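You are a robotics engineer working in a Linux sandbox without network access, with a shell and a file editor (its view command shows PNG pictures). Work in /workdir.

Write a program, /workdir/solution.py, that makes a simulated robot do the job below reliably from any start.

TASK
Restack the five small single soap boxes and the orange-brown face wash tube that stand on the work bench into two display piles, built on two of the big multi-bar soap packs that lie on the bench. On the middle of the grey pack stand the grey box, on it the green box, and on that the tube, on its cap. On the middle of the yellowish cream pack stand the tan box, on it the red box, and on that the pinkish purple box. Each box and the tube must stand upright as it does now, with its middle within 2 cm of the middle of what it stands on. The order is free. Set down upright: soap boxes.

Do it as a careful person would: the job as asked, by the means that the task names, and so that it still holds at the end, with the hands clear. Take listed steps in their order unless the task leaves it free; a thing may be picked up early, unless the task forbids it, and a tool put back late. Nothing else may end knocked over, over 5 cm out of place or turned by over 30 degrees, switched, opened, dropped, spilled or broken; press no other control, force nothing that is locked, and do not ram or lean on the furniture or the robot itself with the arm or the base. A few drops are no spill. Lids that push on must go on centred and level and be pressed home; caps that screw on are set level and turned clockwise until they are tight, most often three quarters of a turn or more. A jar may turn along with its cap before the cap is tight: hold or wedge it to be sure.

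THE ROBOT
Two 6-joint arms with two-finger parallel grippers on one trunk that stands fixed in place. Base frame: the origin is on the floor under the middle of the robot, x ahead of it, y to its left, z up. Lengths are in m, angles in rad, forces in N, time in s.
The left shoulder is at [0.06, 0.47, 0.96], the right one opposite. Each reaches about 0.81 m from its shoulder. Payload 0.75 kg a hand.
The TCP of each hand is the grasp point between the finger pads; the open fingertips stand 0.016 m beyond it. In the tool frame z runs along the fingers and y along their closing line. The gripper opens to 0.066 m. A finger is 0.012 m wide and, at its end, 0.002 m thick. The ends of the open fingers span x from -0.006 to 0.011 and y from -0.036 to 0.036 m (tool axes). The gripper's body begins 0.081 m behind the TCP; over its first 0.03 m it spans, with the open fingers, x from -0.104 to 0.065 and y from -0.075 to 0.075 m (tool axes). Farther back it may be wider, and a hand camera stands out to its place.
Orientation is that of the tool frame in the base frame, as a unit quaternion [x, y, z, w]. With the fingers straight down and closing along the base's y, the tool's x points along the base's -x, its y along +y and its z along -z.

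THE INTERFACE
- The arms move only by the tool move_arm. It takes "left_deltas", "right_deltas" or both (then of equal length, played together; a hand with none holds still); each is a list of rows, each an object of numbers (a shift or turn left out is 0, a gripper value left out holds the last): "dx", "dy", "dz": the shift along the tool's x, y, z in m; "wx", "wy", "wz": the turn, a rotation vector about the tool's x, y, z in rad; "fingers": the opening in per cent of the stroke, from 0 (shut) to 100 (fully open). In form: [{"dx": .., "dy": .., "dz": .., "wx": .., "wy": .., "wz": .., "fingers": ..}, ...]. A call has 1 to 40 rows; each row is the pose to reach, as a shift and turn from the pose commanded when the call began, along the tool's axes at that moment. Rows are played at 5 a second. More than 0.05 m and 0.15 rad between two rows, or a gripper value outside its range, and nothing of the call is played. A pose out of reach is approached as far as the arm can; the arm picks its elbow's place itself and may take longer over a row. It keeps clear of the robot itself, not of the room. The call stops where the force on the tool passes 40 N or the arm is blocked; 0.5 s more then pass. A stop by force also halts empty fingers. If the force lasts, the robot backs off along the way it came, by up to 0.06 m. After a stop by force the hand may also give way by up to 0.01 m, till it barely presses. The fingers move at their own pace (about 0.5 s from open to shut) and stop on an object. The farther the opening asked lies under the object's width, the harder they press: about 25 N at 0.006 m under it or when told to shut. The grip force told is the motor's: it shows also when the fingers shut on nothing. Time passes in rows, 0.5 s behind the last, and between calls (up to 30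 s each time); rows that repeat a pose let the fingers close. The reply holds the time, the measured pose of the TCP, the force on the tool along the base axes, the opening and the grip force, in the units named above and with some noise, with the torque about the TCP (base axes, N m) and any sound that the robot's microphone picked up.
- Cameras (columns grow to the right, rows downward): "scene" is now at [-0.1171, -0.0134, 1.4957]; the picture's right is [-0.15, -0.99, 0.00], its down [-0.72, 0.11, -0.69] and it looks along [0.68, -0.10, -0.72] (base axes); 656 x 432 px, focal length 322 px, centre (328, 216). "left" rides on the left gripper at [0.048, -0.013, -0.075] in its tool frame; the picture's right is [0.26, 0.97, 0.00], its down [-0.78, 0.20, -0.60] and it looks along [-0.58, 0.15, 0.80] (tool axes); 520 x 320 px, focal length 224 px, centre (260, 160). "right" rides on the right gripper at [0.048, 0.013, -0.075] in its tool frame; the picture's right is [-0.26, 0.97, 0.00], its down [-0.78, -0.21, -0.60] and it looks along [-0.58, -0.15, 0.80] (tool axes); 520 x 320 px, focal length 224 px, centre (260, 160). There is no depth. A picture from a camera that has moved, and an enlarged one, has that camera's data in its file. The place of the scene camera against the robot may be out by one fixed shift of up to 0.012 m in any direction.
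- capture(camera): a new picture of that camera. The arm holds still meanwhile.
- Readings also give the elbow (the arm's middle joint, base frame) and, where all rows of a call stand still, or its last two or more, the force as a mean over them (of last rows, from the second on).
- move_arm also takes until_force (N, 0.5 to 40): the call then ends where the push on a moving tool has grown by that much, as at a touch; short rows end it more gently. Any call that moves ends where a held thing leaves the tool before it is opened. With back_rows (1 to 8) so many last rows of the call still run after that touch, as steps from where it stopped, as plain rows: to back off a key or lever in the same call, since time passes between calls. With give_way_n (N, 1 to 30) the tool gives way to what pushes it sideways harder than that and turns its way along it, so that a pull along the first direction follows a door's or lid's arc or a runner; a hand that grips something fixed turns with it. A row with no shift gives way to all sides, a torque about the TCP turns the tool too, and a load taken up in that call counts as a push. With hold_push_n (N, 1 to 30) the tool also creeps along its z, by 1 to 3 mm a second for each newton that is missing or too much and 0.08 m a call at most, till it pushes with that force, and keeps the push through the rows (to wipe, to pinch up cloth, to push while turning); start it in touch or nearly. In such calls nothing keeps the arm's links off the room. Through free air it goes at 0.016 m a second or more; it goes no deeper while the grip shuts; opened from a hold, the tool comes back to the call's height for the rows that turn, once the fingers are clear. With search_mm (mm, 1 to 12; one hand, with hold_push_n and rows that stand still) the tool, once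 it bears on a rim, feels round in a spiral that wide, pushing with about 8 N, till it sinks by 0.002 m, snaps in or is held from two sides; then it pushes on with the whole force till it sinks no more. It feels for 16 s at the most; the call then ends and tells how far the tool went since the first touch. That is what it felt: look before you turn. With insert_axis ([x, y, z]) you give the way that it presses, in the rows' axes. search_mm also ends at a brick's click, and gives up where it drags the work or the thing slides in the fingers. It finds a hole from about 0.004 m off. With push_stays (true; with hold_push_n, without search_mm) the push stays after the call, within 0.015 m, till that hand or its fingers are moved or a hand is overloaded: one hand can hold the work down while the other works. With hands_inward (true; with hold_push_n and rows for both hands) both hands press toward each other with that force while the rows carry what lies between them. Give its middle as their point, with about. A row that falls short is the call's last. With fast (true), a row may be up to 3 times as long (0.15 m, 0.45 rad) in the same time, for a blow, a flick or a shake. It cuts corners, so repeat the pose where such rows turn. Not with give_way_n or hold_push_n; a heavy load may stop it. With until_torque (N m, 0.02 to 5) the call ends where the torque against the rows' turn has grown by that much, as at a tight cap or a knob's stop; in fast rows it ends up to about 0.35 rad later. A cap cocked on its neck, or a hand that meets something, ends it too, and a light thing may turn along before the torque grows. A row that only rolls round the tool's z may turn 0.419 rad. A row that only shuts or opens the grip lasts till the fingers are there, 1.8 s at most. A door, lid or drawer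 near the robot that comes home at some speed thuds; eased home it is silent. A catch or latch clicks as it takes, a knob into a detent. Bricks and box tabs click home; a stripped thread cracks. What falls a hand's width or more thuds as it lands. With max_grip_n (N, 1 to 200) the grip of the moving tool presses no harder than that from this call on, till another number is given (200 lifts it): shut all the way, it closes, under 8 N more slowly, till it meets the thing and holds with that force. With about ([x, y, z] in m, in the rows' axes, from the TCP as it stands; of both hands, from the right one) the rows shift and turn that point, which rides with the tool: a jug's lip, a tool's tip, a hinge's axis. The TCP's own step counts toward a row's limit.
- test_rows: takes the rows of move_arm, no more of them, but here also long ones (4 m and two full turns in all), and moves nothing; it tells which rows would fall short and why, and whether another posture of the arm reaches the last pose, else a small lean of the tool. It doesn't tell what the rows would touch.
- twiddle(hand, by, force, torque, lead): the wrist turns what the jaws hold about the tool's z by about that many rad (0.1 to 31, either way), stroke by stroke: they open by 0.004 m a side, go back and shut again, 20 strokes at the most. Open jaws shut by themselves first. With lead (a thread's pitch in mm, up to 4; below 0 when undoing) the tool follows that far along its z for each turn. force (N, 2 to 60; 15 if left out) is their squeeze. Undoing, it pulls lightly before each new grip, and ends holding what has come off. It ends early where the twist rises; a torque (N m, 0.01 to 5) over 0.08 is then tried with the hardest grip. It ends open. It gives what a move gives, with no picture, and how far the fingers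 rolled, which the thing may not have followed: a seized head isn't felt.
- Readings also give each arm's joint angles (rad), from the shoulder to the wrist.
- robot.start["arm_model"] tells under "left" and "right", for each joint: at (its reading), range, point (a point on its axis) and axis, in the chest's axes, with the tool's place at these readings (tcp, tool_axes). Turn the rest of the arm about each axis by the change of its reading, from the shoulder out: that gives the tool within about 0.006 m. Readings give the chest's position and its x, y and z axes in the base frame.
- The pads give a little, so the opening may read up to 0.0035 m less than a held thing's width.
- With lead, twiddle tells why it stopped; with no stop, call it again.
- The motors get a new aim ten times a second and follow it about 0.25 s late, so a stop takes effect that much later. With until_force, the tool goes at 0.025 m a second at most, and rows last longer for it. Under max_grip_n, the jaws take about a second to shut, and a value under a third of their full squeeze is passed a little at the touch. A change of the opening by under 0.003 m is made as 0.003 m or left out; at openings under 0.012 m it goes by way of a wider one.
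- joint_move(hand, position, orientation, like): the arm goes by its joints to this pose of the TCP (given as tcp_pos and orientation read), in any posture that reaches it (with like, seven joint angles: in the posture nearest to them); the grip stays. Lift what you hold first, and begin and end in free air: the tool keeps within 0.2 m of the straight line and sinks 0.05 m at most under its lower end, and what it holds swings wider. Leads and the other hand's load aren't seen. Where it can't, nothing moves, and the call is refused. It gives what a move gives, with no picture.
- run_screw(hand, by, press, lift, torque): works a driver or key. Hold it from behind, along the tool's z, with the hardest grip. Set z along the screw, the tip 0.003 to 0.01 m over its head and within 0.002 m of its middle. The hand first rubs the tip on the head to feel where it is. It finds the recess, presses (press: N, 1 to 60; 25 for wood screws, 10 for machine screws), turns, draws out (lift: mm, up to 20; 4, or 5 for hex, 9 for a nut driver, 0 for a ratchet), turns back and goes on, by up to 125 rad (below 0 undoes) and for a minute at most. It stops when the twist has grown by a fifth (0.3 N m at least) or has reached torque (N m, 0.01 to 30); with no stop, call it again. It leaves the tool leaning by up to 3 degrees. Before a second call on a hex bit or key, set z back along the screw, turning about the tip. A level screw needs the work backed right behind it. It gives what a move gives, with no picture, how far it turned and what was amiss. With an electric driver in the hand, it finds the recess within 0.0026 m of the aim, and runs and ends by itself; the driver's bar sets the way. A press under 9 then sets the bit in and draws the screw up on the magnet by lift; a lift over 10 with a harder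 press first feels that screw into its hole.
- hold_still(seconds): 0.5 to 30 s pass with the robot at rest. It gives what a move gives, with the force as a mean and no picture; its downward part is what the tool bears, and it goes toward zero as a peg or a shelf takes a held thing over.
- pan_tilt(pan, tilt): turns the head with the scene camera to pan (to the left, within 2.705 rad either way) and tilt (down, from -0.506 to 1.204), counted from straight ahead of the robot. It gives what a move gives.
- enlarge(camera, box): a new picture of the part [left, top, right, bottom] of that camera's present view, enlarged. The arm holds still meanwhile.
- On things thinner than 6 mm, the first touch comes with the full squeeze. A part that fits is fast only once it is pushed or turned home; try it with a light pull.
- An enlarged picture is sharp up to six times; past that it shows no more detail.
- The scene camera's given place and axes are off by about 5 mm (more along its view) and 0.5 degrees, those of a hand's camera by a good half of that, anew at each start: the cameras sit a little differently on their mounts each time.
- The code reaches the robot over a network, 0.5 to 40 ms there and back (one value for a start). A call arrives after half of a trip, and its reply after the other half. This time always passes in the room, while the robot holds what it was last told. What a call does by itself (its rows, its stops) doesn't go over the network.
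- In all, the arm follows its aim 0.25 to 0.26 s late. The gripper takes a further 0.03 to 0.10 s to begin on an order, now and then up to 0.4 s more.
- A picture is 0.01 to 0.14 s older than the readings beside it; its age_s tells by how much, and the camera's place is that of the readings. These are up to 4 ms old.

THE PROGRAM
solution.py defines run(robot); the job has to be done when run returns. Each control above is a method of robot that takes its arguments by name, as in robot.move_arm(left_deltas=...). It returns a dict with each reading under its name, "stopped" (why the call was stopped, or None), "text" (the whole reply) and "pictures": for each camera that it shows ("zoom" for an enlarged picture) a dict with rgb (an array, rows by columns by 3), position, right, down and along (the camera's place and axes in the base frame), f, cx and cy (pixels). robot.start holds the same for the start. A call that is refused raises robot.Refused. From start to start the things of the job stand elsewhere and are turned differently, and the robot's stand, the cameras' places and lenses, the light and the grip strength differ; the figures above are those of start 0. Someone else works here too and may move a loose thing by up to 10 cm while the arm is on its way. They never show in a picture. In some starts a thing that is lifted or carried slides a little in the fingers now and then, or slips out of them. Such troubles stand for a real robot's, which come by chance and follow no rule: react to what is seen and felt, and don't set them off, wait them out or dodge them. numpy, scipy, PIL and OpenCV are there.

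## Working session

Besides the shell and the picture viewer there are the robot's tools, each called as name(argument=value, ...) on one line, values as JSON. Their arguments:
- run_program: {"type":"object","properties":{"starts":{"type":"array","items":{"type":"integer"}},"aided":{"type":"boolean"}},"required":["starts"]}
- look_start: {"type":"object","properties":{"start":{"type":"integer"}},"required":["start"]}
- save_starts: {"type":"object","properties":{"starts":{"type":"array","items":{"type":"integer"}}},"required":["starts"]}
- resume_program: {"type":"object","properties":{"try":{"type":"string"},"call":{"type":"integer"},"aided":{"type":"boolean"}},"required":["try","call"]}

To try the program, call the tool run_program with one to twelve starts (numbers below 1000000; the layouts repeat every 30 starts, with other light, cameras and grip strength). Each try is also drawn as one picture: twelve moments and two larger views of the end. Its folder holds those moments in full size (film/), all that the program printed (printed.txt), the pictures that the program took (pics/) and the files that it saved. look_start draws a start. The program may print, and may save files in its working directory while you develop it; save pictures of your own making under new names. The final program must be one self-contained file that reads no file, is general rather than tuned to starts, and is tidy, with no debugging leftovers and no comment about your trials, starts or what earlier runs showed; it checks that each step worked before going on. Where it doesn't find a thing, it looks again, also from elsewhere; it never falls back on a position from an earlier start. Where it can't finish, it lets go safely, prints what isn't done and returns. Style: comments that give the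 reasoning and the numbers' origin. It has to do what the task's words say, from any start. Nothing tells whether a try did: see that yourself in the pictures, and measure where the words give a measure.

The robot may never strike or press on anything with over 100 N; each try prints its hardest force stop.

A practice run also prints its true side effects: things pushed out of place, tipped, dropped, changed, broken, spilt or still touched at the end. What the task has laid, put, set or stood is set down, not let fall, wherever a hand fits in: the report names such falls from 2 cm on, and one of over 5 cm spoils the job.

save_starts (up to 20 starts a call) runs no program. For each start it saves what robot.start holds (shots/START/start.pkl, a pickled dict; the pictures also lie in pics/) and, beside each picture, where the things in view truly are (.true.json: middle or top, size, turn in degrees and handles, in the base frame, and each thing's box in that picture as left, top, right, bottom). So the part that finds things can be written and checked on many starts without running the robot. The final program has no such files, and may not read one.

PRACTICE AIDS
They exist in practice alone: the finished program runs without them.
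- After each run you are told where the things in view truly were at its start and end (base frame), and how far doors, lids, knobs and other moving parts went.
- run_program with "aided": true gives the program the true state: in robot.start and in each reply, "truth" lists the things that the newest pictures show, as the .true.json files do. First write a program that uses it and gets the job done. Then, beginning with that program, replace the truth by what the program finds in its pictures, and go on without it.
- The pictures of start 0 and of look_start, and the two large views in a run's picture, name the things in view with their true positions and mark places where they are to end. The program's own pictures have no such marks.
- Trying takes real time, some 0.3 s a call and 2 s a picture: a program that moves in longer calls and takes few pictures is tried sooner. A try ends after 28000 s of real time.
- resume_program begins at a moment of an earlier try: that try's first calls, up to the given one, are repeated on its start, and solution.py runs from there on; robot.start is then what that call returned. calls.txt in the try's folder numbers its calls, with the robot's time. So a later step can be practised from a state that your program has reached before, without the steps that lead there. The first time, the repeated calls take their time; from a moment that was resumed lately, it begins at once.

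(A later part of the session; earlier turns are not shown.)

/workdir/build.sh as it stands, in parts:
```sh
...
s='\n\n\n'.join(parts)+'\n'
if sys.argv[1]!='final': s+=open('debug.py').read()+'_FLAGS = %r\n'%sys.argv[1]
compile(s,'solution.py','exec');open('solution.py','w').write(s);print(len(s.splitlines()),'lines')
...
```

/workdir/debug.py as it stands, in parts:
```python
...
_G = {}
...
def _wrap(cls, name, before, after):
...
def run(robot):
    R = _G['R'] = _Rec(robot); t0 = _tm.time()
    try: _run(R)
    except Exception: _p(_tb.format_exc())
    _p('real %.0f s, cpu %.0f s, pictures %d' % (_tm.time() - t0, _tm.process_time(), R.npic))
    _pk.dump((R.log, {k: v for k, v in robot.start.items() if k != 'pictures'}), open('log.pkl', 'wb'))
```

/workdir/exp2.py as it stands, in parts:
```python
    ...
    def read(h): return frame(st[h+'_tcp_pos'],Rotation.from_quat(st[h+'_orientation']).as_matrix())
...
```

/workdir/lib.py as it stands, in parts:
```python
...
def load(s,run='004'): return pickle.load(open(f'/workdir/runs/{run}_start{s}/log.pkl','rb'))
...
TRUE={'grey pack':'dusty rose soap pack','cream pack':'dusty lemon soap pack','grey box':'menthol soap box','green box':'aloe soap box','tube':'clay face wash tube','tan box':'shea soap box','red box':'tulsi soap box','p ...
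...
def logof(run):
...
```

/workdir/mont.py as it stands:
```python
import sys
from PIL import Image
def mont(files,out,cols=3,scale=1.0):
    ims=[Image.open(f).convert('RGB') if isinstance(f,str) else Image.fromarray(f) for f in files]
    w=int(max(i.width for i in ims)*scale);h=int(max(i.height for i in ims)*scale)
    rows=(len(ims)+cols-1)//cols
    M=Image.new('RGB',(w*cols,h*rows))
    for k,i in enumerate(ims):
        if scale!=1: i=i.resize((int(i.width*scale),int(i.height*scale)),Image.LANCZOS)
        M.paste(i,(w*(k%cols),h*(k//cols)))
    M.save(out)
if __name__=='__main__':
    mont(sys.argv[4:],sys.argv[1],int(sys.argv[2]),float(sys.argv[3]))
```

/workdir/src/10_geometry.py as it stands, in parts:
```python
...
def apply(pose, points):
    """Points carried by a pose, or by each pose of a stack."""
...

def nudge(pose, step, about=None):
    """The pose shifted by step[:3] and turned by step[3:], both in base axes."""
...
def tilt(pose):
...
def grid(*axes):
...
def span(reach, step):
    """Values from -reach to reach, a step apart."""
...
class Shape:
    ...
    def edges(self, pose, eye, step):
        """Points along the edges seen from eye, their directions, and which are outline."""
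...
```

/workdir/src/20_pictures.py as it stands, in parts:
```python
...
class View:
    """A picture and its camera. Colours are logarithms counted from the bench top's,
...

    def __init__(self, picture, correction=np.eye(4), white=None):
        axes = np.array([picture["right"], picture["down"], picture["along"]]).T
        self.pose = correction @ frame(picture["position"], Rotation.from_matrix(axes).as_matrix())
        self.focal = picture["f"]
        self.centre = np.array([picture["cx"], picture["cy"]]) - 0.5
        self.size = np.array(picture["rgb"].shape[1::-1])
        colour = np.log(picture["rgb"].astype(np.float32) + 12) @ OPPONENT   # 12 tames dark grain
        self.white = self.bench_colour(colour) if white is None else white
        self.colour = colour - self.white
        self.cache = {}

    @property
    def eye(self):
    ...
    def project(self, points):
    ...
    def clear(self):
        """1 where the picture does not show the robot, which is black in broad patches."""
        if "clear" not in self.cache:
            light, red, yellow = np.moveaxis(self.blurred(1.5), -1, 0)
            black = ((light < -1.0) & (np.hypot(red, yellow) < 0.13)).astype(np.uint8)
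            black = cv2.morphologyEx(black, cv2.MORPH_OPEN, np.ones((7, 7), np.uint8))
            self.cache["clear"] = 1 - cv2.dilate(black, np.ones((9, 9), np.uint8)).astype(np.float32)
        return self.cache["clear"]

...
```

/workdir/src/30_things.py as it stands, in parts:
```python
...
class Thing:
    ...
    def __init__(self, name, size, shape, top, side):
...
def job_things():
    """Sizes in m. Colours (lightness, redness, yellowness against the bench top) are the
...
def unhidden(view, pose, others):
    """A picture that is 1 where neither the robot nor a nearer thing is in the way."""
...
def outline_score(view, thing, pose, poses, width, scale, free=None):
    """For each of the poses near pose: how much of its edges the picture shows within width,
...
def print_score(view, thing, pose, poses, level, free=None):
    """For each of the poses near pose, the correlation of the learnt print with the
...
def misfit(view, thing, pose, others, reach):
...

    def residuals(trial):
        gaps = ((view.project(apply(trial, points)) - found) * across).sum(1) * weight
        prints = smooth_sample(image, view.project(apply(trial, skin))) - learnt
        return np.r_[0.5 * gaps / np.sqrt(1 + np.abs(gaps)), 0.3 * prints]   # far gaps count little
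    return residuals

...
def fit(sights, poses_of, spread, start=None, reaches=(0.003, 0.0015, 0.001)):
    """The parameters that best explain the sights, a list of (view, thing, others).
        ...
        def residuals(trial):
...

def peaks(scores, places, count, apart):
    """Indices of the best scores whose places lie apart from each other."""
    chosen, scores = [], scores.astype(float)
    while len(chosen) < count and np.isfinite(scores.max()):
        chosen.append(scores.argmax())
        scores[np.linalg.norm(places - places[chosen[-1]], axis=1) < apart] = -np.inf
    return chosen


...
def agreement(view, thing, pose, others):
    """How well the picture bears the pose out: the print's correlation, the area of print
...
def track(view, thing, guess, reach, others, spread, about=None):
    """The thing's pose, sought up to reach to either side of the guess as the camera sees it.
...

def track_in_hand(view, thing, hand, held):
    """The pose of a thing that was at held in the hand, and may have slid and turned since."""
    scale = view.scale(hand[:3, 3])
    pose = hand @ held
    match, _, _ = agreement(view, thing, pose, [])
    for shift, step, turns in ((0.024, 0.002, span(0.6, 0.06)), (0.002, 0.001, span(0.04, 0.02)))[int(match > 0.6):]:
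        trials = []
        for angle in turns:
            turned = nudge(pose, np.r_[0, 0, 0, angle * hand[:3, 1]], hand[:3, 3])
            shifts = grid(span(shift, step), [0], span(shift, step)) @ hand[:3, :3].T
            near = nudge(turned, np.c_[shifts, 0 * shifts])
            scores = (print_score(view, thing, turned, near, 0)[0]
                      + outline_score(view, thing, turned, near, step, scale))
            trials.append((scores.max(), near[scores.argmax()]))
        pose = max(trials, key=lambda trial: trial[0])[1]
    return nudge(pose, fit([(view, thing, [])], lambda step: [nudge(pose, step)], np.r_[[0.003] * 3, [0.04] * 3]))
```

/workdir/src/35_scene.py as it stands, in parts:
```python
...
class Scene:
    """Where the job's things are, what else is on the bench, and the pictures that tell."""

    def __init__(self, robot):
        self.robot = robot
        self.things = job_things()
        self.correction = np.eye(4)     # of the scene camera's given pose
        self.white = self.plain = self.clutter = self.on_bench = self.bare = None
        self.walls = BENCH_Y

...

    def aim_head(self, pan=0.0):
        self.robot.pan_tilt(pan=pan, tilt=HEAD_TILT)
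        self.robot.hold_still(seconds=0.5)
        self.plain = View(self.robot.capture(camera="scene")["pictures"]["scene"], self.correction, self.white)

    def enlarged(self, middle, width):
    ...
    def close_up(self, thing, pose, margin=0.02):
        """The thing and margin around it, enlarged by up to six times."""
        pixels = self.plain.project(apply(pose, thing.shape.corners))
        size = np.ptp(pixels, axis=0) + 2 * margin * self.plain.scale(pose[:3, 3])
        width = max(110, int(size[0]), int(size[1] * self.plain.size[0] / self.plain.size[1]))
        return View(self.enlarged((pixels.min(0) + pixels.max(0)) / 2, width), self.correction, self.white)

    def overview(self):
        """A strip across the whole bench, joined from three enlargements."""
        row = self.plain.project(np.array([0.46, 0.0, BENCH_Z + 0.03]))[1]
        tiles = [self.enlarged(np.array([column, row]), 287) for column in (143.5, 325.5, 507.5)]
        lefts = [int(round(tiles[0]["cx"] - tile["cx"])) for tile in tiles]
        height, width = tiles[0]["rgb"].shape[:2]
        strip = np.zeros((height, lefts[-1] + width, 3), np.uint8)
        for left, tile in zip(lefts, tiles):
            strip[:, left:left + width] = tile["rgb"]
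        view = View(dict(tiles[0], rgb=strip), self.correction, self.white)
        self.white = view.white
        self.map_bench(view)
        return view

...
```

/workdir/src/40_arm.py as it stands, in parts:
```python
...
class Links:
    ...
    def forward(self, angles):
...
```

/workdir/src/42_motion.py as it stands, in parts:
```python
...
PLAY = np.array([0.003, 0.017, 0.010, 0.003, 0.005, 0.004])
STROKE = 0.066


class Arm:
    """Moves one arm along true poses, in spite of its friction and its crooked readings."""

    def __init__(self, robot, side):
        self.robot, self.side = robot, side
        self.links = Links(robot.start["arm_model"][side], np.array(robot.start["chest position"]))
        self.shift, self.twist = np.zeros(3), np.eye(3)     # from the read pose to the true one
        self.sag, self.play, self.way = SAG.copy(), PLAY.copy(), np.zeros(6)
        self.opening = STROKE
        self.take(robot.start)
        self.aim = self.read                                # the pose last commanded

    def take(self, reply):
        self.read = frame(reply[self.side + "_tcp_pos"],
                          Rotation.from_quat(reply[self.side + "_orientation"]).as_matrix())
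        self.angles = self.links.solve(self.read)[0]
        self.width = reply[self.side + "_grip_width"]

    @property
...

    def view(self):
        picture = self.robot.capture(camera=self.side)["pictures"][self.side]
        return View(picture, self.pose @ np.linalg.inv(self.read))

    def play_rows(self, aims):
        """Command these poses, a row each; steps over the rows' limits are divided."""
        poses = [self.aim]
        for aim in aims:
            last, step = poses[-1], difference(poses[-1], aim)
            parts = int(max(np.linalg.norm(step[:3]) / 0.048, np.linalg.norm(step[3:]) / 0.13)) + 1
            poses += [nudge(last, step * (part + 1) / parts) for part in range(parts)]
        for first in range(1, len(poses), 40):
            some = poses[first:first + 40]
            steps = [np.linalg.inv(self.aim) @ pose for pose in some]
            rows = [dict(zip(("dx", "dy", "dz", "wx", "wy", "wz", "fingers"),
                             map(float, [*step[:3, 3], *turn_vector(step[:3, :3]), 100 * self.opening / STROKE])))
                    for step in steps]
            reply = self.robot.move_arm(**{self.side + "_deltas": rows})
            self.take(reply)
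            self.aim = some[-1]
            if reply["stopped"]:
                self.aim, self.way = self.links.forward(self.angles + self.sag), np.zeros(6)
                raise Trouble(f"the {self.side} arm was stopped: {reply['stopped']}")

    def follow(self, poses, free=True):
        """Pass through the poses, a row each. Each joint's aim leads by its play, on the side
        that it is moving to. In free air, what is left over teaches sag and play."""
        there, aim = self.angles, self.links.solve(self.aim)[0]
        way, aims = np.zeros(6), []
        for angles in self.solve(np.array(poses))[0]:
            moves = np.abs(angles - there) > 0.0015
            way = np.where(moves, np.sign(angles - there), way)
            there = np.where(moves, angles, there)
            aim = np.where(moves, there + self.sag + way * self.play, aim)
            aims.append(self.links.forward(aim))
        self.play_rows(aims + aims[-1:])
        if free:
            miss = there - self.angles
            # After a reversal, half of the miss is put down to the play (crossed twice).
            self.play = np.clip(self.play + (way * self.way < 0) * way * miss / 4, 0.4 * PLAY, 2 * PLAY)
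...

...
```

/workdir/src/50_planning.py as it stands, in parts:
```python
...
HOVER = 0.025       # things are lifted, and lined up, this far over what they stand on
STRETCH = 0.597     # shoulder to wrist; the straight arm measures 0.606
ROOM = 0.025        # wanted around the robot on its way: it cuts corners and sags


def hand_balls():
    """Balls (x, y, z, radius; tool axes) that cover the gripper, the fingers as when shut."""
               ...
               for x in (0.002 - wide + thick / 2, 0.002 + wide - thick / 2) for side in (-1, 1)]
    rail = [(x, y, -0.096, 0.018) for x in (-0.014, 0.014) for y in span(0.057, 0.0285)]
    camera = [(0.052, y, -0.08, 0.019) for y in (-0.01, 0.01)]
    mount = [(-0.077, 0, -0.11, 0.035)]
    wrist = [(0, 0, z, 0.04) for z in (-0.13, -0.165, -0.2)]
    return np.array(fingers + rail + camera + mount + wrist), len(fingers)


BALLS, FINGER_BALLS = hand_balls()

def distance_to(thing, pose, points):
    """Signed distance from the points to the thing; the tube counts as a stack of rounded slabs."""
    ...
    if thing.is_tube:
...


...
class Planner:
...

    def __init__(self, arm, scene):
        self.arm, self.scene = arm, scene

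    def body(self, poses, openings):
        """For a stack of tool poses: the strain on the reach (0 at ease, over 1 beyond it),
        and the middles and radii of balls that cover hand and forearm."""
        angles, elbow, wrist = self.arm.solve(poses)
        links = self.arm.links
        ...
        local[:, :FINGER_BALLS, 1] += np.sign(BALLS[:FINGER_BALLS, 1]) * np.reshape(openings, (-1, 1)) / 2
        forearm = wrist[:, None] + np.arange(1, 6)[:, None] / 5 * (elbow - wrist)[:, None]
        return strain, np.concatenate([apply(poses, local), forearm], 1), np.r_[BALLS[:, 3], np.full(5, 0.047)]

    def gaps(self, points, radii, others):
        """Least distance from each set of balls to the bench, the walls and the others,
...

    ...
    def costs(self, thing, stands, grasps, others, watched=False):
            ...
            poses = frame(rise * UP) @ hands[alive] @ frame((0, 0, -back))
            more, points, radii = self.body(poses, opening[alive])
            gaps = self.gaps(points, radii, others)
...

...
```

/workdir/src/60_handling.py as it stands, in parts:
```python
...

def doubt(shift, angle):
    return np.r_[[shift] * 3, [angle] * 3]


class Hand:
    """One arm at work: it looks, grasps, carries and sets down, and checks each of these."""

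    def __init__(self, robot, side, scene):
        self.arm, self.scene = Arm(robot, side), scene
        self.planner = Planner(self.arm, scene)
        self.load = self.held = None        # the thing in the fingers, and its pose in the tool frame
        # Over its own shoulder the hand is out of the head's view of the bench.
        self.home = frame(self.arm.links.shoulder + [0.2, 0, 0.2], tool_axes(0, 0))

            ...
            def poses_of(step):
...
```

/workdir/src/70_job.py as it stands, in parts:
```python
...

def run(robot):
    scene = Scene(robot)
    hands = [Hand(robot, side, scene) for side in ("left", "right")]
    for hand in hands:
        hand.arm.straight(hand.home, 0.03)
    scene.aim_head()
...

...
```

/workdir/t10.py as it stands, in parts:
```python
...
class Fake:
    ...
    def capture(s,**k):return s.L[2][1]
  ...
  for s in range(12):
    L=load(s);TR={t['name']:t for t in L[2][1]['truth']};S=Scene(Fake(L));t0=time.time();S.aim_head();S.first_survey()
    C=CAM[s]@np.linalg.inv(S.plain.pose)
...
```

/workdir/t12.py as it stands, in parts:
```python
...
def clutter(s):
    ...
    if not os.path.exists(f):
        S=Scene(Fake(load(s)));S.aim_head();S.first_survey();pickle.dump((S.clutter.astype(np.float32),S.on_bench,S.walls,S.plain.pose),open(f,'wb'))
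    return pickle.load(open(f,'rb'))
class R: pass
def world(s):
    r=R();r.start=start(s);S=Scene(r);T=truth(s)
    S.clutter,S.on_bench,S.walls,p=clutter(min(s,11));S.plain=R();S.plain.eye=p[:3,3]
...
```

View /workdir/pics/a.png

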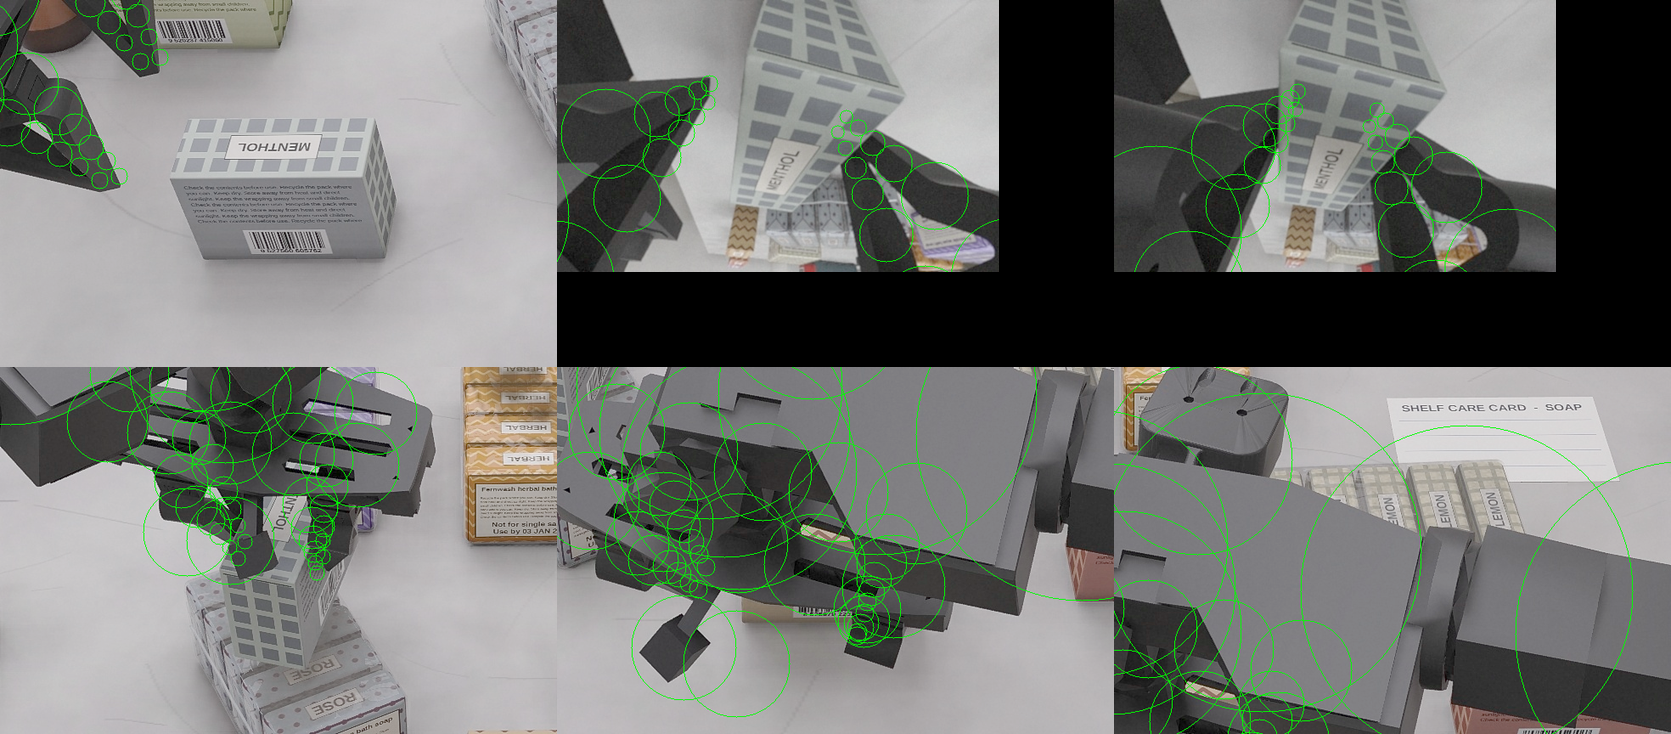

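```bash
cd /workdir; cat > t14.py <<'E'
from lib import *
L,st=logof('006_start1');ims=[]
for i,(k,kw,d) in enumerate(L):
    if i+1 in(21,29,31,33,35,40):
        c,p=list(d['pictures'].items())[0];v=View(p);print(i+1,v.white,np.percentile(v.colour[...,0],[5,15,50,95]))
        img=p['rgb'].copy();img[v.clear()==0,0]=200;ims.append(img)
mont(ims,'pics/a.png',3,.7)
E
python t14.py
```

```text
21 [5.1189833 0.        0.0069648] [-1.94092941 -1.78677845 -0.39754772  0.07938242]
29 [5.092777 0.       0.      ] [-1.91530204 -1.72548079 -0.33918667  0.10938311]
31 [ 5.0244064e+00 -1.6385242e-03  0.0000000e+00] [-1.88954282 -1.72856951 -0.55539417  0.1346488 ]
33 [4.9883699e+00 4.2405818e-03 1.0516809e-02] [-1.89732718 -1.73027349 -0.55416918  0.16104603]
35 [5.064686 0.       0.      ] [-1.97364306 -1.69738984 -0.45626497  0.11146402]
40 [5.026358 0.       0.      ] [-1.87788701 -1.62516046 -0.40887499  0.15903521]
```

View /workdir/pics/a.png

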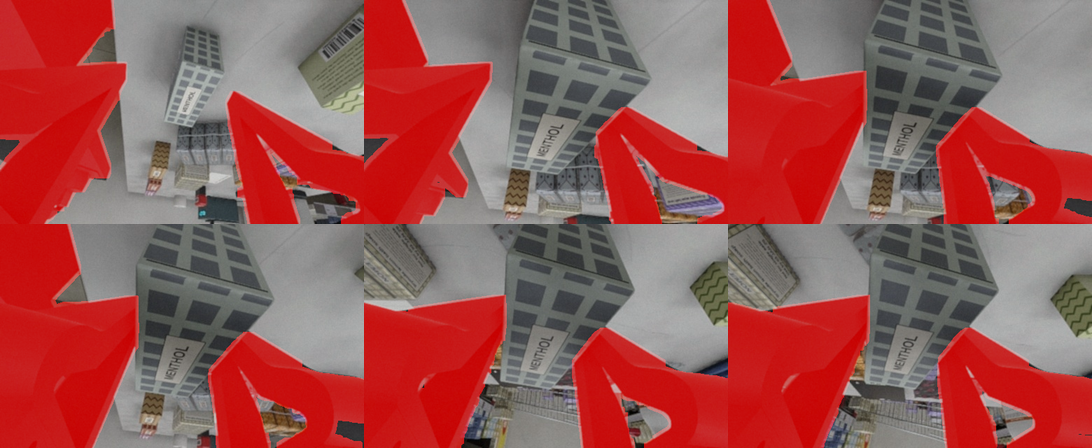

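```bash
cd /workdir; python - <<'E'
def sub(f,a,b,n=1):
    s=open(f).read();assert s.count(a)>=1,(f,a);open(f,'w').write(s.replace(a,b) if n==0 else s.replace(a,b,n))
sub('src/30_things.py','''        def residuals(trial):
            return np.concatenate([term(pose) for term, pose in zip(terms, poses_of(trial))] + [trial / spread])

        values = least_squares(residuals, values, x_scale=spread, max_nfev=8, xtol=1e-3).x
''','''        def residuals(change):
            trial = values + change
            return np.concatenate([term(pose) for term, pose in zip(terms, poses_of(trial))] + [trial / spread])

        values = values + least_squares(residuals, np.zeros(len(spread)), x_scale=spread, max_nfev=8, ftol=1e-3).x
''')
s=open('src/30_things.py').read()
s=s[:s.index('def track_in_hand')]+'''def track_in_hand(view, thing, hand, held):
    """The pose of a thing that was at held in the hand, and may have slid and turned since."""
    scale = view.scale(hand[:3, 3])

    def search(pose, shifts, turns, width):
        trials, shifts = [], shifts @ hand[:3, :3].T
        for angle in turns:
            turned = nudge(pose, np.r_[0, 0, 0, angle * hand[:3, 1]], hand[:3, 3])
            near = nudge(turned, np.c_[shifts, 0 * shifts])
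            scores = (print_score(view, thing, turned, near, 0)[0]
                      + outline_score(view, thing, turned, near, width, scale))
            trials.append((scores.max(), near[scores.argmax()]))
        return max(trials, key=lambda trial: trial[0])[1]

    def refine(pose):
        pose = search(pose, grid(span(0.004, 0.002), span(0.006, 0.0015), span(0.004, 0.002)), span(0.05, 0.05), 0.0015)
        pose = nudge(pose, fit([(view, thing, [])], lambda step: [nudge(pose, step)], doubt(0.003, 0.04)))
        return agreement(view, thing, pose, [])[0], pose

    found = [refine(hand @ held)]
    if found[0][0] < 0.6:
        found.append(refine(search(hand @ held, grid(span(0.025, 0.0025), [0], span(0.025, 0.0025)),
                                   span(0.7, 0.07), 0.0025)))
    return max(found, key=lambda result: result[0])[1]
'''
s=s.replace('def peaks(','''def doubt(shift, angle):
    return np.r_[[shift] * 3, [angle] * 3]


def peaks(''')
open('src/30_things.py','w').write(s)
sub('src/60_handling.py','''def doubt(shift, angle):
    return np.r_[[shift] * 3, [angle] * 3]


''','')
# geometric mask
sub('src/20_pictures.py','correction=np.eye(4), white=None):','correction=np.eye(4), white=None, balls=()):')
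sub('src/20_pictures.py','''        self.cache = {}
''','''        self.balls = balls      # middles and radii of the robot's thick parts
        self.cache = {}
''')
sub('src/20_pictures.py','''which is black in broad patches."""''','''which is black in broad patches,
        though grey on its thick parts where the light falls on them."""''')
sub('src/20_pictures.py','''            self.cache["clear"] = 1 -''','''            for middle, radius in self.balls:
                column, row = np.clip(self.project(middle), -1e4, 1e4).astype(int)
                cv2.circle(black, (column, row), int(radius * self.scale(middle)), 1, -1)
            self.cache["clear"] = 1 -''')
sub('src/35_scene.py','''    def __init__(self, robot):
        self.robot = robot
''','''    def __init__(self, robot, arms):
        self.robot, self.arms = robot, arms
''')
sub('src/35_scene.py','''    def aim_head(''','''    def view(self, picture):
        return View(picture, self.correction, self.white, [ball for arm in self.arms for ball in arm.bulk()])

    def aim_head(''')
sub('src/35_scene.py','View(self.robot.capture(camera="scene")["pictures"]["scene"], self.correction, self.white)','self.view(self.robot.capture(camera="scene")["pictures"]["scene"])')
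sub('src/35_scene.py','View(self.enlarged((pixels.min(0) + pixels.max(0)) / 2, width), self.correction, self.white)','self.view(self.enlarged((pixels.min(0) + pixels.max(0)) / 2, width))')
sub('src/35_scene.py','View(dict(tiles[0], rgb=strip), self.correction, self.white)','self.view(dict(tiles[0], rgb=strip))')
# move the ball model to the arm
p=open('src/50_planning.py').read()
a=p.index('def hand_balls');b=p.index('def distance_to');balls=p[a:b];p=p[:a]+p[b:]
a=p.index('    def body(');b=p.index('    def gaps(');body=p[a:b];p=p[:a]+p[b:]
p=p.replace('self.body(','self.arm.body(').replace('STRETCH = 0.597     # shoulder to wrist; the straight arm measures 0.606\n','')
open('src/50_planning.py','w').write(p)
balls=balls.replace("[(0, 0, z, 0.04) for z in (-0.13, -0.165, -0.2)]","[(0, 0, -0.13, 0.04), (0, 0, -0.165, 0.045), (0, 0, -0.2, 0.055)]").replace("span(0.057, 0.0285)","span(0.06, 0.03)")
body=body.replace('self.arm.solve','self.solve').replace('self.arm.links','self.links').replace("np.r_[BALLS[:, 3], np.full(5, 0.047)]","np.r_[BALLS[:, 3], 0.055, [0.045] * 5]").replace("np.arange(1, 6)[:, None] / 5","np.arange(1, 7)[:, None] / 6")
sub('src/42_motion.py','STROKE = 0.066\n\n\n','STROKE = 0.066\nSTRETCH = 0.597     # shoulder to wrist; the straight arm measures 0.606\n\n\n'+balls)
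sub('src/42_motion.py','    def view(self):',body+'''    def bulk(self):
        """Balls over the parts of the arm that hide things from the head."""
        _, points, radii = self.body(self.pose[None], self.width)
        return list(zip(points[0, FINGER_BALLS:], radii[FINGER_BALLS:] + 0.003))

    def view(self):''')
sub('src/42_motion.py','''    def play_rows(''','''    def anchor(self):
        """Rows count from the commanded pose, which no reading tells: command one outright."""
        self.aim, self.way = self.links.forward(self.angles + self.sag), np.zeros(6)
        self.take(self.robot.joint_move(
            hand=self.side, position=self.aim[:3, 3].tolist(), like=self.joints,
            orientation=Rotation.from_matrix(self.aim[:3, :3]).as_quat().tolist()))

    def play_rows(''')
sub('src/42_motion.py','''        self.width = reply[self.side + "_grip_width"]
''','''        self.width, self.joints = reply[self.side + "_grip_width"], list(reply[self.side + "_joint angles"])
''')
sub('src/60_handling.py','''    def __init__(self, robot, side, scene):
        self.arm, self.scene = Arm(robot, side), scene
''','''    def __init__(self, arm, scene):
        self.arm, self.scene = arm, scene
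''')
sub('src/70_job.py','''    scene = Scene(robot)
    hands = [Hand(robot, side, scene) for side in ("left", "right")]
    for hand in hands:
''','''    scene = Scene(robot, [Arm(robot, side) for side in ("left", "right")])
    hands = [Hand(arm, scene) for arm in scene.arms]
    for hand in hands:
        hand.arm.anchor()
''')
sub('debug.py','def run(robot):','''_CASES = []
def _case(name):
    def before(view, thing, *a):
        a = [[(o.name, w) for o, w in x] if isinstance(x, list) else x for x in a]
        _CASES.append((name, _G['R'].n, view.pose.copy(), view.white, view.balls, thing.name, thing.print.astype(np.float16), thing.sharpness.astype(np.float16), a))
    _wrap(globals(), name, before, None)
for _n in ('track', 'track_in_hand'): _case(_n)
def run(robot):''')
sub('debug.py',"    _pk.dump((R.log","    _pk.dump(_CASES, open('cases.pkl', 'wb'))\n    _pk.dump((R.log")
sub('t10.py','Scene(Fake(L))','Scene(Fake(L),[])')
sub('t12.py','Scene(Fake(load(s)))','Scene(Fake(load(s)),[])');sub('t12.py','Scene(r)','Scene(r,[])')
E
./build.sh m
```

```text
1370 lines
```

run_program(starts=[1], aided=true)

```text
start 1: the program ran to its end; ended at 134 s after 123 calls; force stops 0; side effects: aloe box is still touched; picture: runs/007_start1/film.png
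truly, at the start (base frame, m): menthol soap box middle [0.385, 0.236, 0.882], turned 90.0 degrees; dusty rose soap pack middle [0.476, 0.096, 0.879], turned 117.0 degrees; shea soap box middle [0.388, -0.039, 0.882], turned 90.0 degrees; dusty lemon soap pack middle [0.5, -0.134, 0.878], turned 3.0 degrees; aloe soap box middle [0.528, 0.317, 0.882], turned 90.0 degrees; tulsi soap box middle [0.4, -0.205, 0.882], turned 90.0 degrees; honey soap box middle [0.4, -0.32, 0.882], turned 90.0 degrees; clay face wash tube middle [0.528, 0.401, 0.935], turned -170.0 degrees; dusty aqua soap pack middle [0.67, 0.1, 0.878], turned 90.0 degrees
truly, at the end (base frame, m): menthol soap box middle [0.478, 0.095, 0.941], turned 164.0 degrees; dusty rose soap pack middle [0.476, 0.096, 0.879], turned 117.0 degrees; shea soap box middle [0.505, -0.135, 0.938], turned 82.0 degrees; dusty lemon soap pack middle [0.5, -0.134, 0.878], turned 3.0 degrees; aloe soap box middle [0.486, 0.096, 1.006], turned -55.0 degrees; tulsi soap box middle [0.4, -0.205, 0.882], turned 90.0 degrees; honey soap box middle [0.4, -0.32, 0.882], turned 90.0 degrees; clay face wash tube middle [0.528, 0.401, 0.935], turned -170.0 degrees; dusty aqua soap pack middle [0.67, 0.1, 0.878], turned 90.0 degrees; sticky herbal soap pack middle [0.68, -0.03, 0.878], turned 90.0 degrees; shelf care card middle [0.62, -0.22, 0.85], turned -90.0 degrees
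truly, parts that move: stamp's sprung foot slides from 0 (shut) to 12 (open) mm: -0 at the start, -0 to -0 on the way, -0 at the end; kitchen scale tare button slides from 0 (shut) to 2 (open) mm: -0 at the start, -0 to -0 on the way, -0 at the end; spray bottle trigger turns from 0 (shut) to 20 (open) degrees: -0 at the start, -0 to -0 on the way, -0 at the end
] play [ 1.2 20.1 11.1  3.2  7.3  2.5] 
107 115.8   load [-4.7 -1.0 10.9|0.4 -0.2 -0.5] m0.80 a33 o0.88 w36.9 err [-3.2 -2.4  1.1] tilt 0/4.8
107 115.8 PUT [ 466.7   88.9 1004.5]
109 125.8     move 43 miss [0.6 3.3 -1.8|0.3 -0.2 0.1] sag [ -1.8 -25.7 -13.7   2.2   5.2  -5.5] play [ 1.8 20.1  7.6  2.   5.6  3.4] 
110 125.8   load [-0.0 -0.4 1.9|-1.7 1.6 0.1] m0.81 a33 o0.86 w36.5 err [5.6 0.4 8.8] tilt 0/1.9
113 125.8   watch [-11.1 -4.0 -12.5|1.2 -3.1 -0.2] m0.53 a16 o0.47 err [-5.5 -3.7 -3.7] tilt 0/2.8 [ 456.8   87.  1013.3]
114 128.0     move 3 miss [-1.1 1.3 -0.6|0.3 0.3 -0.1] sag [ -2.1 -25.4 -14.1   1.2  -1.1  -4.8] play [ 1.6 20.2  7.7  2.3  3.5  3.4] 
115 128.0   load [0.2 0.4 0.2|-0.6 0.3 -0.3] m0.81 a33 o0.84 w36.5 err [-6.2 -4.  -3.2] tilt 3/0.8
116 128.0   watch [-3.8 1.3 3.9|1.8 -2.3 0.8] m0.41 a13 o0.56 err [-10.   -2.8   0.7] tilt 3/2.2 [ 461.3   90.9 1025.7]
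117 129.8     move 3 miss [0.3 -1.8 0.4|0.1 -0.3 0.3] sag [  2.6 -27.8 -11.2  -6.    0.8   2.4] play [ 1.6 20.2  8.7  2.3  2.9  5.8] 
118 129.8   load [-0.3 -0.2 0.2|-0.4 -0.4 -0.1] m0.81 a33 o0.86 w36.5 err [-9.4 -3.3  0.6] tilt 4/0.4
119 129.8   watch [3.0 2.3 -0.4|1.4 -1.1 -3.6] m0.46 a10 o0.51 err [-6.4 -1.   1.3] tilt 4/1.8 [ 469.9   89.7 1012.3]
120 131.3     move 2 miss [0.7 0.4 -1.0|0.0 0.4 0.2] sag [  2.6 -31.3  -6.4  -3.1  -4.2   4.2] play [ 1.6 21.4  8.7  2.3  2.9  5.2] 
121 132.5     move 2 miss [1.3 0.5 2.6|-0.2 -0.3 -0.2] sag [  2.6 -31.3  -6.4  -3.1  -4.2   4.2] play [ 1.6 21.4  8.7  2.3  2.9  5.2] CONTACT
122 133.6     move 2 miss [1.0 0.7 5.5|-0.4 -0.7 0.0] sag [  2.6 -31.3  -6.4  -3.1  -4.2   4.2] play [ 1.6 21.4  8.7  2.3  2.9  5.2] CONTACT
123 133.6 TROUBLE in watch_load the green box is not seen in the hand m0.32 a10 o0.52
123 133.6 TROUBLE in put the green box is not seen in the hand m0.32 a10 o0.52
123 133.6 Traceback (most recent call last):
  File "solution.py", line 1365, in run
    try: _run(R)
         ~~~~^^^
  File "solution.py", line 1296, in run
    hand.put(stand)
    ~~~~~~~~^^^^^^^
  File "solution.py", line 1336, in f
    try: r = o(*a, **k)
             ~^^^^^^^^^
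  File "solution.py", line 1257, in put
    self.watch_load(0.005)
    ~~~~~~~~~~~~~~~^^^^^^^
  File "solution.py", line 1336, in f
    try: r = o(*a, **k)
             ~^^^^^^^^^
  File "solution.py", line 1235, in watch_load
    raise Trouble(f"the {thing.name} is not seen in the hand")
<run_path>.Trouble: the green box is not seen in the hand

123 133.6 real 152 s, cpu 22 s, pictures 73
```

```bash
cd /workdir; grep -v "^ *File\|^    \S\|~~~" runs/007_start1/printed.txt | sed 's/play \[.*\]//' | cut -c1-150 | head -104 | grep -v "move [123] miss"
cat >> lib.py <<'E'
def pics(run,ns,out='pics/a.png',cols=3,scale=.7,gamma=.8):
    L,_=logof(run);mont([(255*(list(L[n-1][2]['pictures'].values())[0]['rgb']/255.)**gamma).astype(np.uint8) for n in ns],out,cols,scale)
E
python -c "
from lib import *
L,_=logof('007_start1');n=[i+1 for i,l in enumerate(L) if l[2].get('pictures') and i>95];print(n);pics('007_start1',[105,107,110,113,116,123])"
```

```text
  2   3.5     move 10 miss [-2.6 2.5 -0.5|0.1 -0.1 0.2] sag [-10.7   0.8  -8.7  -1.2   0.9  -7.4]  
  4   7.6     move 13 miss [-1.7 -0.0 1.6|-0.5 -0.1 -0.1] sag [-8.1 -4.4  2.4  7.4 -5.1 -7. ]  
 20   9.7 survey {'red box': [0.389, -0.211], 'purple box': [0.39, -0.326], 'tan box': [0.377, -0.045], 'green box': [0.515, 0.311], 'tube': [0.516, 0
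 21  23.9     move 19 miss [-1.7 -3.7 -6.2|0.5 0.8 -0.2] sag [  1.8 -10.8  -9.7  -4.8   4.5   3.7]  
 23  23.9   sight grey box [-10.4 -6.4 -6.8|3.4 -0.4 1.0] m0.85 a33 o0.75 twist [-0.8  3.4 -0.8] shift [-10.4  -6.4  -6.8]
 23  23.9 PICK left grey box lean 15 head -90 [0. 0. 8.] 0.066
 24  26.7     move 6 miss [0.8 0.5 0.0|0.1 -0.0 0.1] sag [  0.9 -12.4  -7.2  -6.8   3.8   5.9]  
 26  26.7   sight grey box [1.2 -1.8 -0.1|-0.1 -0.2 0.4] m0.90 a45 o0.56 twist [-1.   3.4 -1.1] shift [-9.2 -8.2 -6.9]
 28  28.4   sight grey box [-0.7 -0.1 0.2|-0.0 -0.2 -0.1] m0.87 a47 o0.55 twist [-1.1  3.3 -1. ] shift [-9.9 -8.3 -6.8]
 29  30.2     move 4 miss [0.4 -0.1 0.3|-0.2 0.3 -0.1] sag [  1.6 -16.8  -2.9  -1.   -5.2   4.3]  
 30  30.2   sight grey box [-1.3 -0.5 0.0|-0.2 -0.1 -0.3] m0.76 a47 o0.57 twist [-1.1  3.2 -0.7] shift [-11.3  -8.8  -6.7]
 32  31.5   load [0.2 -3.1 -0.0|-0.5 0.0 -0.2] m0.78 a45 o0.50 w36.5 err [-0.5  0.1 -0.3] tilt 0/0.4
 33  33.4     move 5 miss [0.8 0.8 -4.2|0.5 0.1 -0.1] sag [  1.6 -24.4  -2.7  -6.   -2.3   4.4]  
 34  33.4   load [-0.1 -0.2 0.0|0.0 -0.0 -0.0] m0.84 a46 o0.44 w36.5 err [-0.9 -0.2 -0.5] tilt 1/0.5
 34  33.4 PUT [463.6  89.  940.5]
 35  39.2     move 24 miss [-0.9 0.7 -1.4|-0.1 0.5 -0.1] sag [ -1.2 -24.2  -6.3   3.2  -3.9  -1.8]  
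 36  39.2   load [2.3 -0.8 5.4|0.0 0.9 0.4] m0.78 a43 o0.58 w36.5 err [-4.9  0.4 -4.7] tilt 4/1.4
 39  39.2   watch [4.9 -0.4 5.3|-0.6 -4.5 1.1] m0.63 a49 o0.40 err [ 0.   0.1 -0.4] tilt 4/3.2 [466.3  88.8 963.6]
 41  41.4   load [0.2 0.1 -0.1|0.1 -0.1 0.2] m0.80 a43 o0.57 w36.5 err [ 0.1 -0.6  1.2] tilt 1/0.4
 42  41.4   watch [-1.1 -0.1 0.6|0.0 -0.7 0.3] m0.65 a52 o0.41 err [-1.  -0.7  1.8] tilt 1/1.0 [461.3  89.  958.8]
 44  42.9   load [-0.1 0.2 0.1|0.1 0.1 -0.0] m0.81 a44 o0.55 w36.5 err [-1.6 -0.3  1.3] tilt 0/0.3
 45  42.9   watch [0.1 0.3 -0.2|0.2 -0.1 0.1] m0.67 a50 o0.41 err [-1.6  0.1  1. ] tilt 0/0.4 [464.8  88.8 948. ]
 49  46.7   watch [-0.2 -0.1 -0.0|0.6 0.6 -0.6] m0.74 a49 o0.37 err [-1.1  0.   1.2] tilt 0/0.2 [465.2  88.7 942.2]
 51  50.1     move 6 miss [-1.5 0.1 -2.7|0.1 0.5 0.3] sag [  0.8 -26.8  -9.1   2.6  -1.7   4.2]  
 52  54.2     move 17 miss [-3.6 0.7 6.0|0.1 -1.5 -0.2] sag [-4.4 -7.2 -2.2  2.3 -2.7 -1.6]  
 54  59.7     move 20 miss [0.5 -1.1 -11.2|-0.8 1.1 0.0] sag [ -3.2 -16.   -5.8  -5.6   1.5  -2.1]  
 56  59.7   still cream pack None m0.00 a0 o0.25 err [ 0.1  0.5 -0.5] tilt 0/0.0
 58  59.7   sight tan box [-13.4 -3.8 -2.9|1.8 -0.4 0.3] m0.86 a86 o0.79 twist [-1.8  0.3  0.3] shift [-13.4  -3.8  -2.9]
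 58  59.7 PICK right tan box lean 15 head 90 [0. 0. 8.] 0.066
 59  65.6     move 19 miss [2.4 -3.2 -6.7|-0.8 0.3 -0.0] sag [  1.3 -23.5  -8.2  -2.2  -0.7   1.6]  
 63  65.6   sight tan box [4.6 2.3 2.2|1.3 -0.8 -0.5] m0.84 a33 o0.80 twist [-0.9 -1.   0.6] shift [-8.9 -1.5 -0.7]
 65  67.7   sight tan box [-1.3 -0.7 -0.4|0.3 -0.1 -0.1] m0.87 a46 o0.79 twist [-0.7 -1.4  0.7] shift [-10.2  -2.2  -1.1]
 66  69.3     move 4 miss [0.1 -1.1 1.0|0.1 -0.3 -0.0] sag [  0.5 -15.8 -17.7  -2.2   6.2  -1.2]  
 67  69.3   sight tan box [-0.9 -0.2 -0.4|0.3 -0.2 -0.1] m0.76 a48 o0.75 twist [-0.5 -1.7  0.7] shift [-11.1  -2.4  -1.4]
 69  71.1   load [-0.1 2.1 -0.1|-0.2 0.1 -0.0] m0.80 a50 o0.71 w36.5 err [ 0.4  0.3 -0.2] tilt 0/0.2
 70  73.0     move 5 miss [0.9 0.4 -6.1|-0.8 0.4 0.5] sag [  0.5 -30.8  -5.9   1.1  -3.7   2.8]  
 71  73.0   load [0.1 0.4 -0.2|-0.1 0.1 -0.1] m0.81 a50 o0.72 w36.5 err [-0.2 -0.6 -0.2] tilt 1/1.3
 71  73.0 PUT [ 488.4 -139.9  937.5]
 72  76.8     move 14 miss [-0.5 -1.4 -1.2|0.1 -0.2 0.3] sag [  1.7 -25.  -23.6   0.8   9.2   9.9]  
 73  76.8   load [-0.1 -0.2 0.3|-0.1 0.1 0.0] m0.83 a50 o0.71 w36.5 err [-1.1  1.3  0. ] tilt 1/0.1
 76  76.8   watch [-0.5 -0.2 1.5|-0.3 -0.5 -0.4] m0.75 a57 o0.71 err [-1.6  1.1  1.6] tilt 1/0.7 [ 487.8 -141.2  962.6]
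 78  78.8   load [-0.1 0.2 0.0|-0.2 -0.0 -0.1] m0.84 a50 o0.70 w36.5 err [-1.5  0.9  1.5] tilt 0/0.4
 79  78.8   watch [-1.1 0.2 0.6|0.1 0.3 -0.1] m0.73 a57 o0.75 err [-2.6  1.1  2.1] tilt 0/0.7 [ 486.7 -139.2  956.1]
 81  80.2   load [0.1 0.0 -0.3|0.1 -0.0 -0.1] m0.83 a50 o0.72 w36.5 err [-2.1  1.2  2.6] tilt 0/0.1
 82  80.2   watch [0.0 -0.1 0.1|-0.1 -0.0 0.0] m0.76 a56 o0.72 err [-3.1  1.1  2.7] tilt 1/0.1 [ 489.2 -140.2  945.7]
 86  83.8   watch [0.3 -0.0 -0.2|-0.2 -0.3 -0.1] m0.84 a56 o0.72 err [-1.9  0.7  2.5] tilt 1/0.7 [ 490.4 -140.6  940.5]
 88  87.8     move 6 miss [-0.5 -0.9 4.5|0.0 -0.4 0.0] sag [  0.4 -20.9 -16.3   2.5   4.6   3. ]  
 89  92.8     move 21 miss [-4.2 1.8 7.8|0.2 -1.6 -0.0] sag [-5.8  0.6 -3.2 -0.5  0.1 -4.4]  
 91  98.7     move 24 miss [-0.9 -1.6 -8.2|0.5 0.6 -0.2] sag [ -0.3 -16.6  -8.9   0.5   2.2  -0.5]  
 94  98.7   sight green box [-2.9 2.9 1.8|1.6 -6.2 0.1] m0.79 a57 o0.88 twist [ 3.  -2.9 -3.2] shift [-11.6  -6.1   0.9]
 94  98.7 PICK left green box lean 22 head -90 [0. 0. 8.] 0.066
 95 107.8     move 22 miss [-0.2 -1.1 -9.5|0.3 1.1 -0.0] sag [ -1.7 -32.3  -5.1   6.2   0.2  -2.7]  
 98 107.8   sight green box [8.6 0.9 3.2|0.9 -0.3 -2.3] m0.85 a30 o0.79 twist [ 1.8 -2.  -1.2] shift [-3.  -5.2  4.1]
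100 109.5   sight green box [-1.8 -2.4 -0.7|0.4 -0.1 -0.9] m0.75 a31 o0.72 twist [ 1.3 -1.6 -0.5] shift [-4.8 -7.7  3.4]
101 111.2     move 4 miss [1.6 -0.4 1.9|-0.2 -0.1 0.2] sag [  0.1 -25.5  -6.9   6.    3.9  -4.6]  
102 111.2   sight green box [-3.1 -2.8 -1.1|0.7 -0.1 -0.6] m0.60 a31 o0.58 twist [ 1.  -0.9  0.1] shift [ -7.9 -10.5   2.3]
105 113.9   load [-0.8 -2.3 -1.8|2.6 -3.4 0.8] m0.77 a32 o0.71 w36.9 err [-2.4 -1.7  1.1] tilt 0/4.4
106 115.8     move 5 miss [0.4 0.5 -3.1|0.2 0.4 0.1] sag [ -0.2 -32.8  -3.    6.    0.1  -2.8]  
107 115.8   load [-4.7 -1.0 10.9|0.4 -0.2 -0.5] m0.80 a33 o0.88 w36.9 err [-3.2 -2.4  1.1] tilt 0/4.8
107 115.8 PUT [ 466.7   88.9 1004.5]
109 125.8     move 43 miss [0.6 3.3 -1.8|0.3 -0.2 0.1] sag [ -1.8 -25.7 -13.7   2.2   5.2  -5.5]  
110 125.8   load [-0.0 -0.4 1.9|-1.7 1.6 0.1] m0.81 a33 o0.86 w36.5 err [5.6 0.4 8.8] tilt 0/1.9
113 125.8   watch [-11.1 -4.0 -12.5|1.2 -3.1 -0.2] m0.53 a16 o0.47 err [-5.5 -3.7 -3.7] tilt 0/2.8 [ 456.8   87.  1013.3]
115 128.0   load [0.2 0.4 0.2|-0.6 0.3 -0.3] m0.81 a33 o0.84 w36.5 err [-6.2 -4.  -3.2] tilt 3/0.8
116 128.0   watch [-3.8 1.3 3.9|1.8 -2.3 0.8] m0.41 a13 o0.56 err [-10.   -2.8   0.7] tilt 3/2.2 [ 461.3   90.9 1025.7]
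118 129.8   load [-0.3 -0.2 0.2|-0.4 -0.4 -0.1] m0.81 a33 o0.86 w36.5 err [-9.4 -3.3  0.6] tilt 4/0.4
119 129.8   watch [3.0 2.3 -0.4|1.4 -1.1 -3.6] m0.46 a10 o0.51 err [-6.4 -1.   1.3] tilt 4/1.8 [ 469.9   89.7 1012.3]
123 133.6 TROUBLE in watch_load the green box is not seen in the hand m0.32 a10 o0.52
123 133.6 TROUBLE in put the green box is not seen in the hand m0.32 a10 o0.52
123 133.6 Traceback (most recent call last):
             ~^^^^^^^^^
             ~^^^^^^^^^
<run_path>.Trouble: the green box is not seen in the hand

123 133.6 real 152 s, cpu 22 s, pictures 73
[97, 98, 100, 102, 105, 107, 110, 111, 112, 113, 115, 116, 118, 119, 123]
```

View /workdir/pics/a.png

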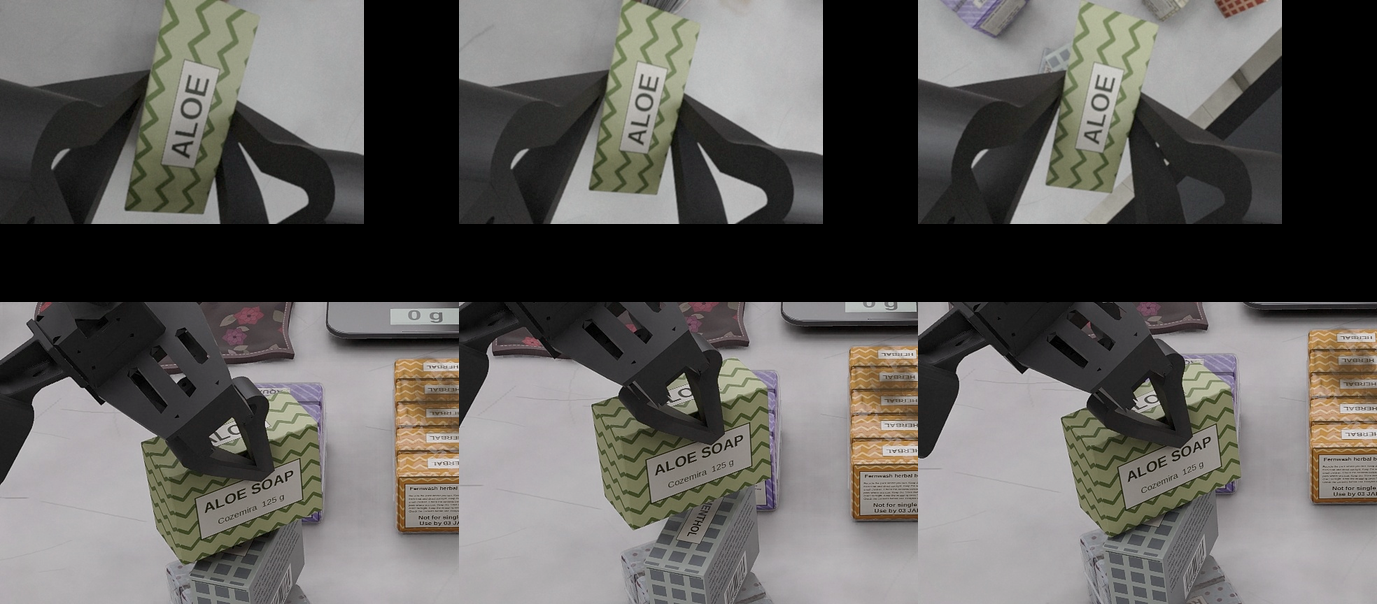

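```bash
cd /workdir; cat >> lib.py <<'E'
def cases(run):
    L,_=logof(run);out=[]
    for name,n,pose,white,balls,tn,pr,sh,a in pickle.load(open(f'/workdir/runs/{run}/cases.pkl','rb')):
        TH=job_things();th=TH[tn];th.print=pr.astype(np.float32);th.sharpness=sh.astype(float)
        d=L[n-1][2];p=list(d['pictures'].values())[0];v=View(p,white=white,balls=balls);v.pose=pose;v.rgb=p['rgb']
        a=[[(TH[o],w) for o,w in x] if isinstance(x,list) else x for x in a]
        t=[t for t in d.get('truth',[]) if t['name']==TRUE[tn]]
        out.append((name,n,v,th,a,t[0] if t else None))
    return out
def show(v,th,T,others=()):
    img=(255*(v.rgb/255.)**.7).astype(np.uint8);m=unhidden(v,T,others)==0;img[m]=img[m]//2+np.array([90,0,0],np.uint8)
    P,D,_=th.shape.edges(T,v.eye,0.002)
    for u in v.project(apply(T,P)): cv2.circle(img,(int(round(u[0])),int(round(u[1]))),1,(0,0,255),-1)
    return img
E
cat > t15.py <<'E'
from lib import *
np.set_printoptions(suppress=True,linewidth=200,precision=1);ims=[]
for name,n,v,th,a,t in cases('007_start1'):
    if n in(113,119,123):
        T=track(v,th,*a);print(n,agreement(v,th,T,a[2]),T[:3,3]*1e3,t['centre'],t['tilt'],t['yaw'],np.degrees(tilt(T)));ims.append(show(v,th,T,a[2]))
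mont(ims[:2],'pics/a.png',2,1.2)
E
python t15.py
```

```text
113 (0.5492254495620728, 0.0016713599907234311, 0.4790215790271759) [ 457.3   86.6 1012.8] [0.474, 0.097, 1.017] 0 -59.0 3.080248558210533
119 (0.43743181228637695, 0.0009607949759811163, 0.5230666995048523) [ 471.4   90.1 1011.2] [0.488, 0.097, 1.011] 4 -58.0 1.8611641634278953
123 (0.45441535115242004, 0.0009098324808292091, 0.5151097178459167) [ 471.    89.3 1006.1] [0.486, 0.096, 1.006] 5 -55.0 0.8306050279723853
```

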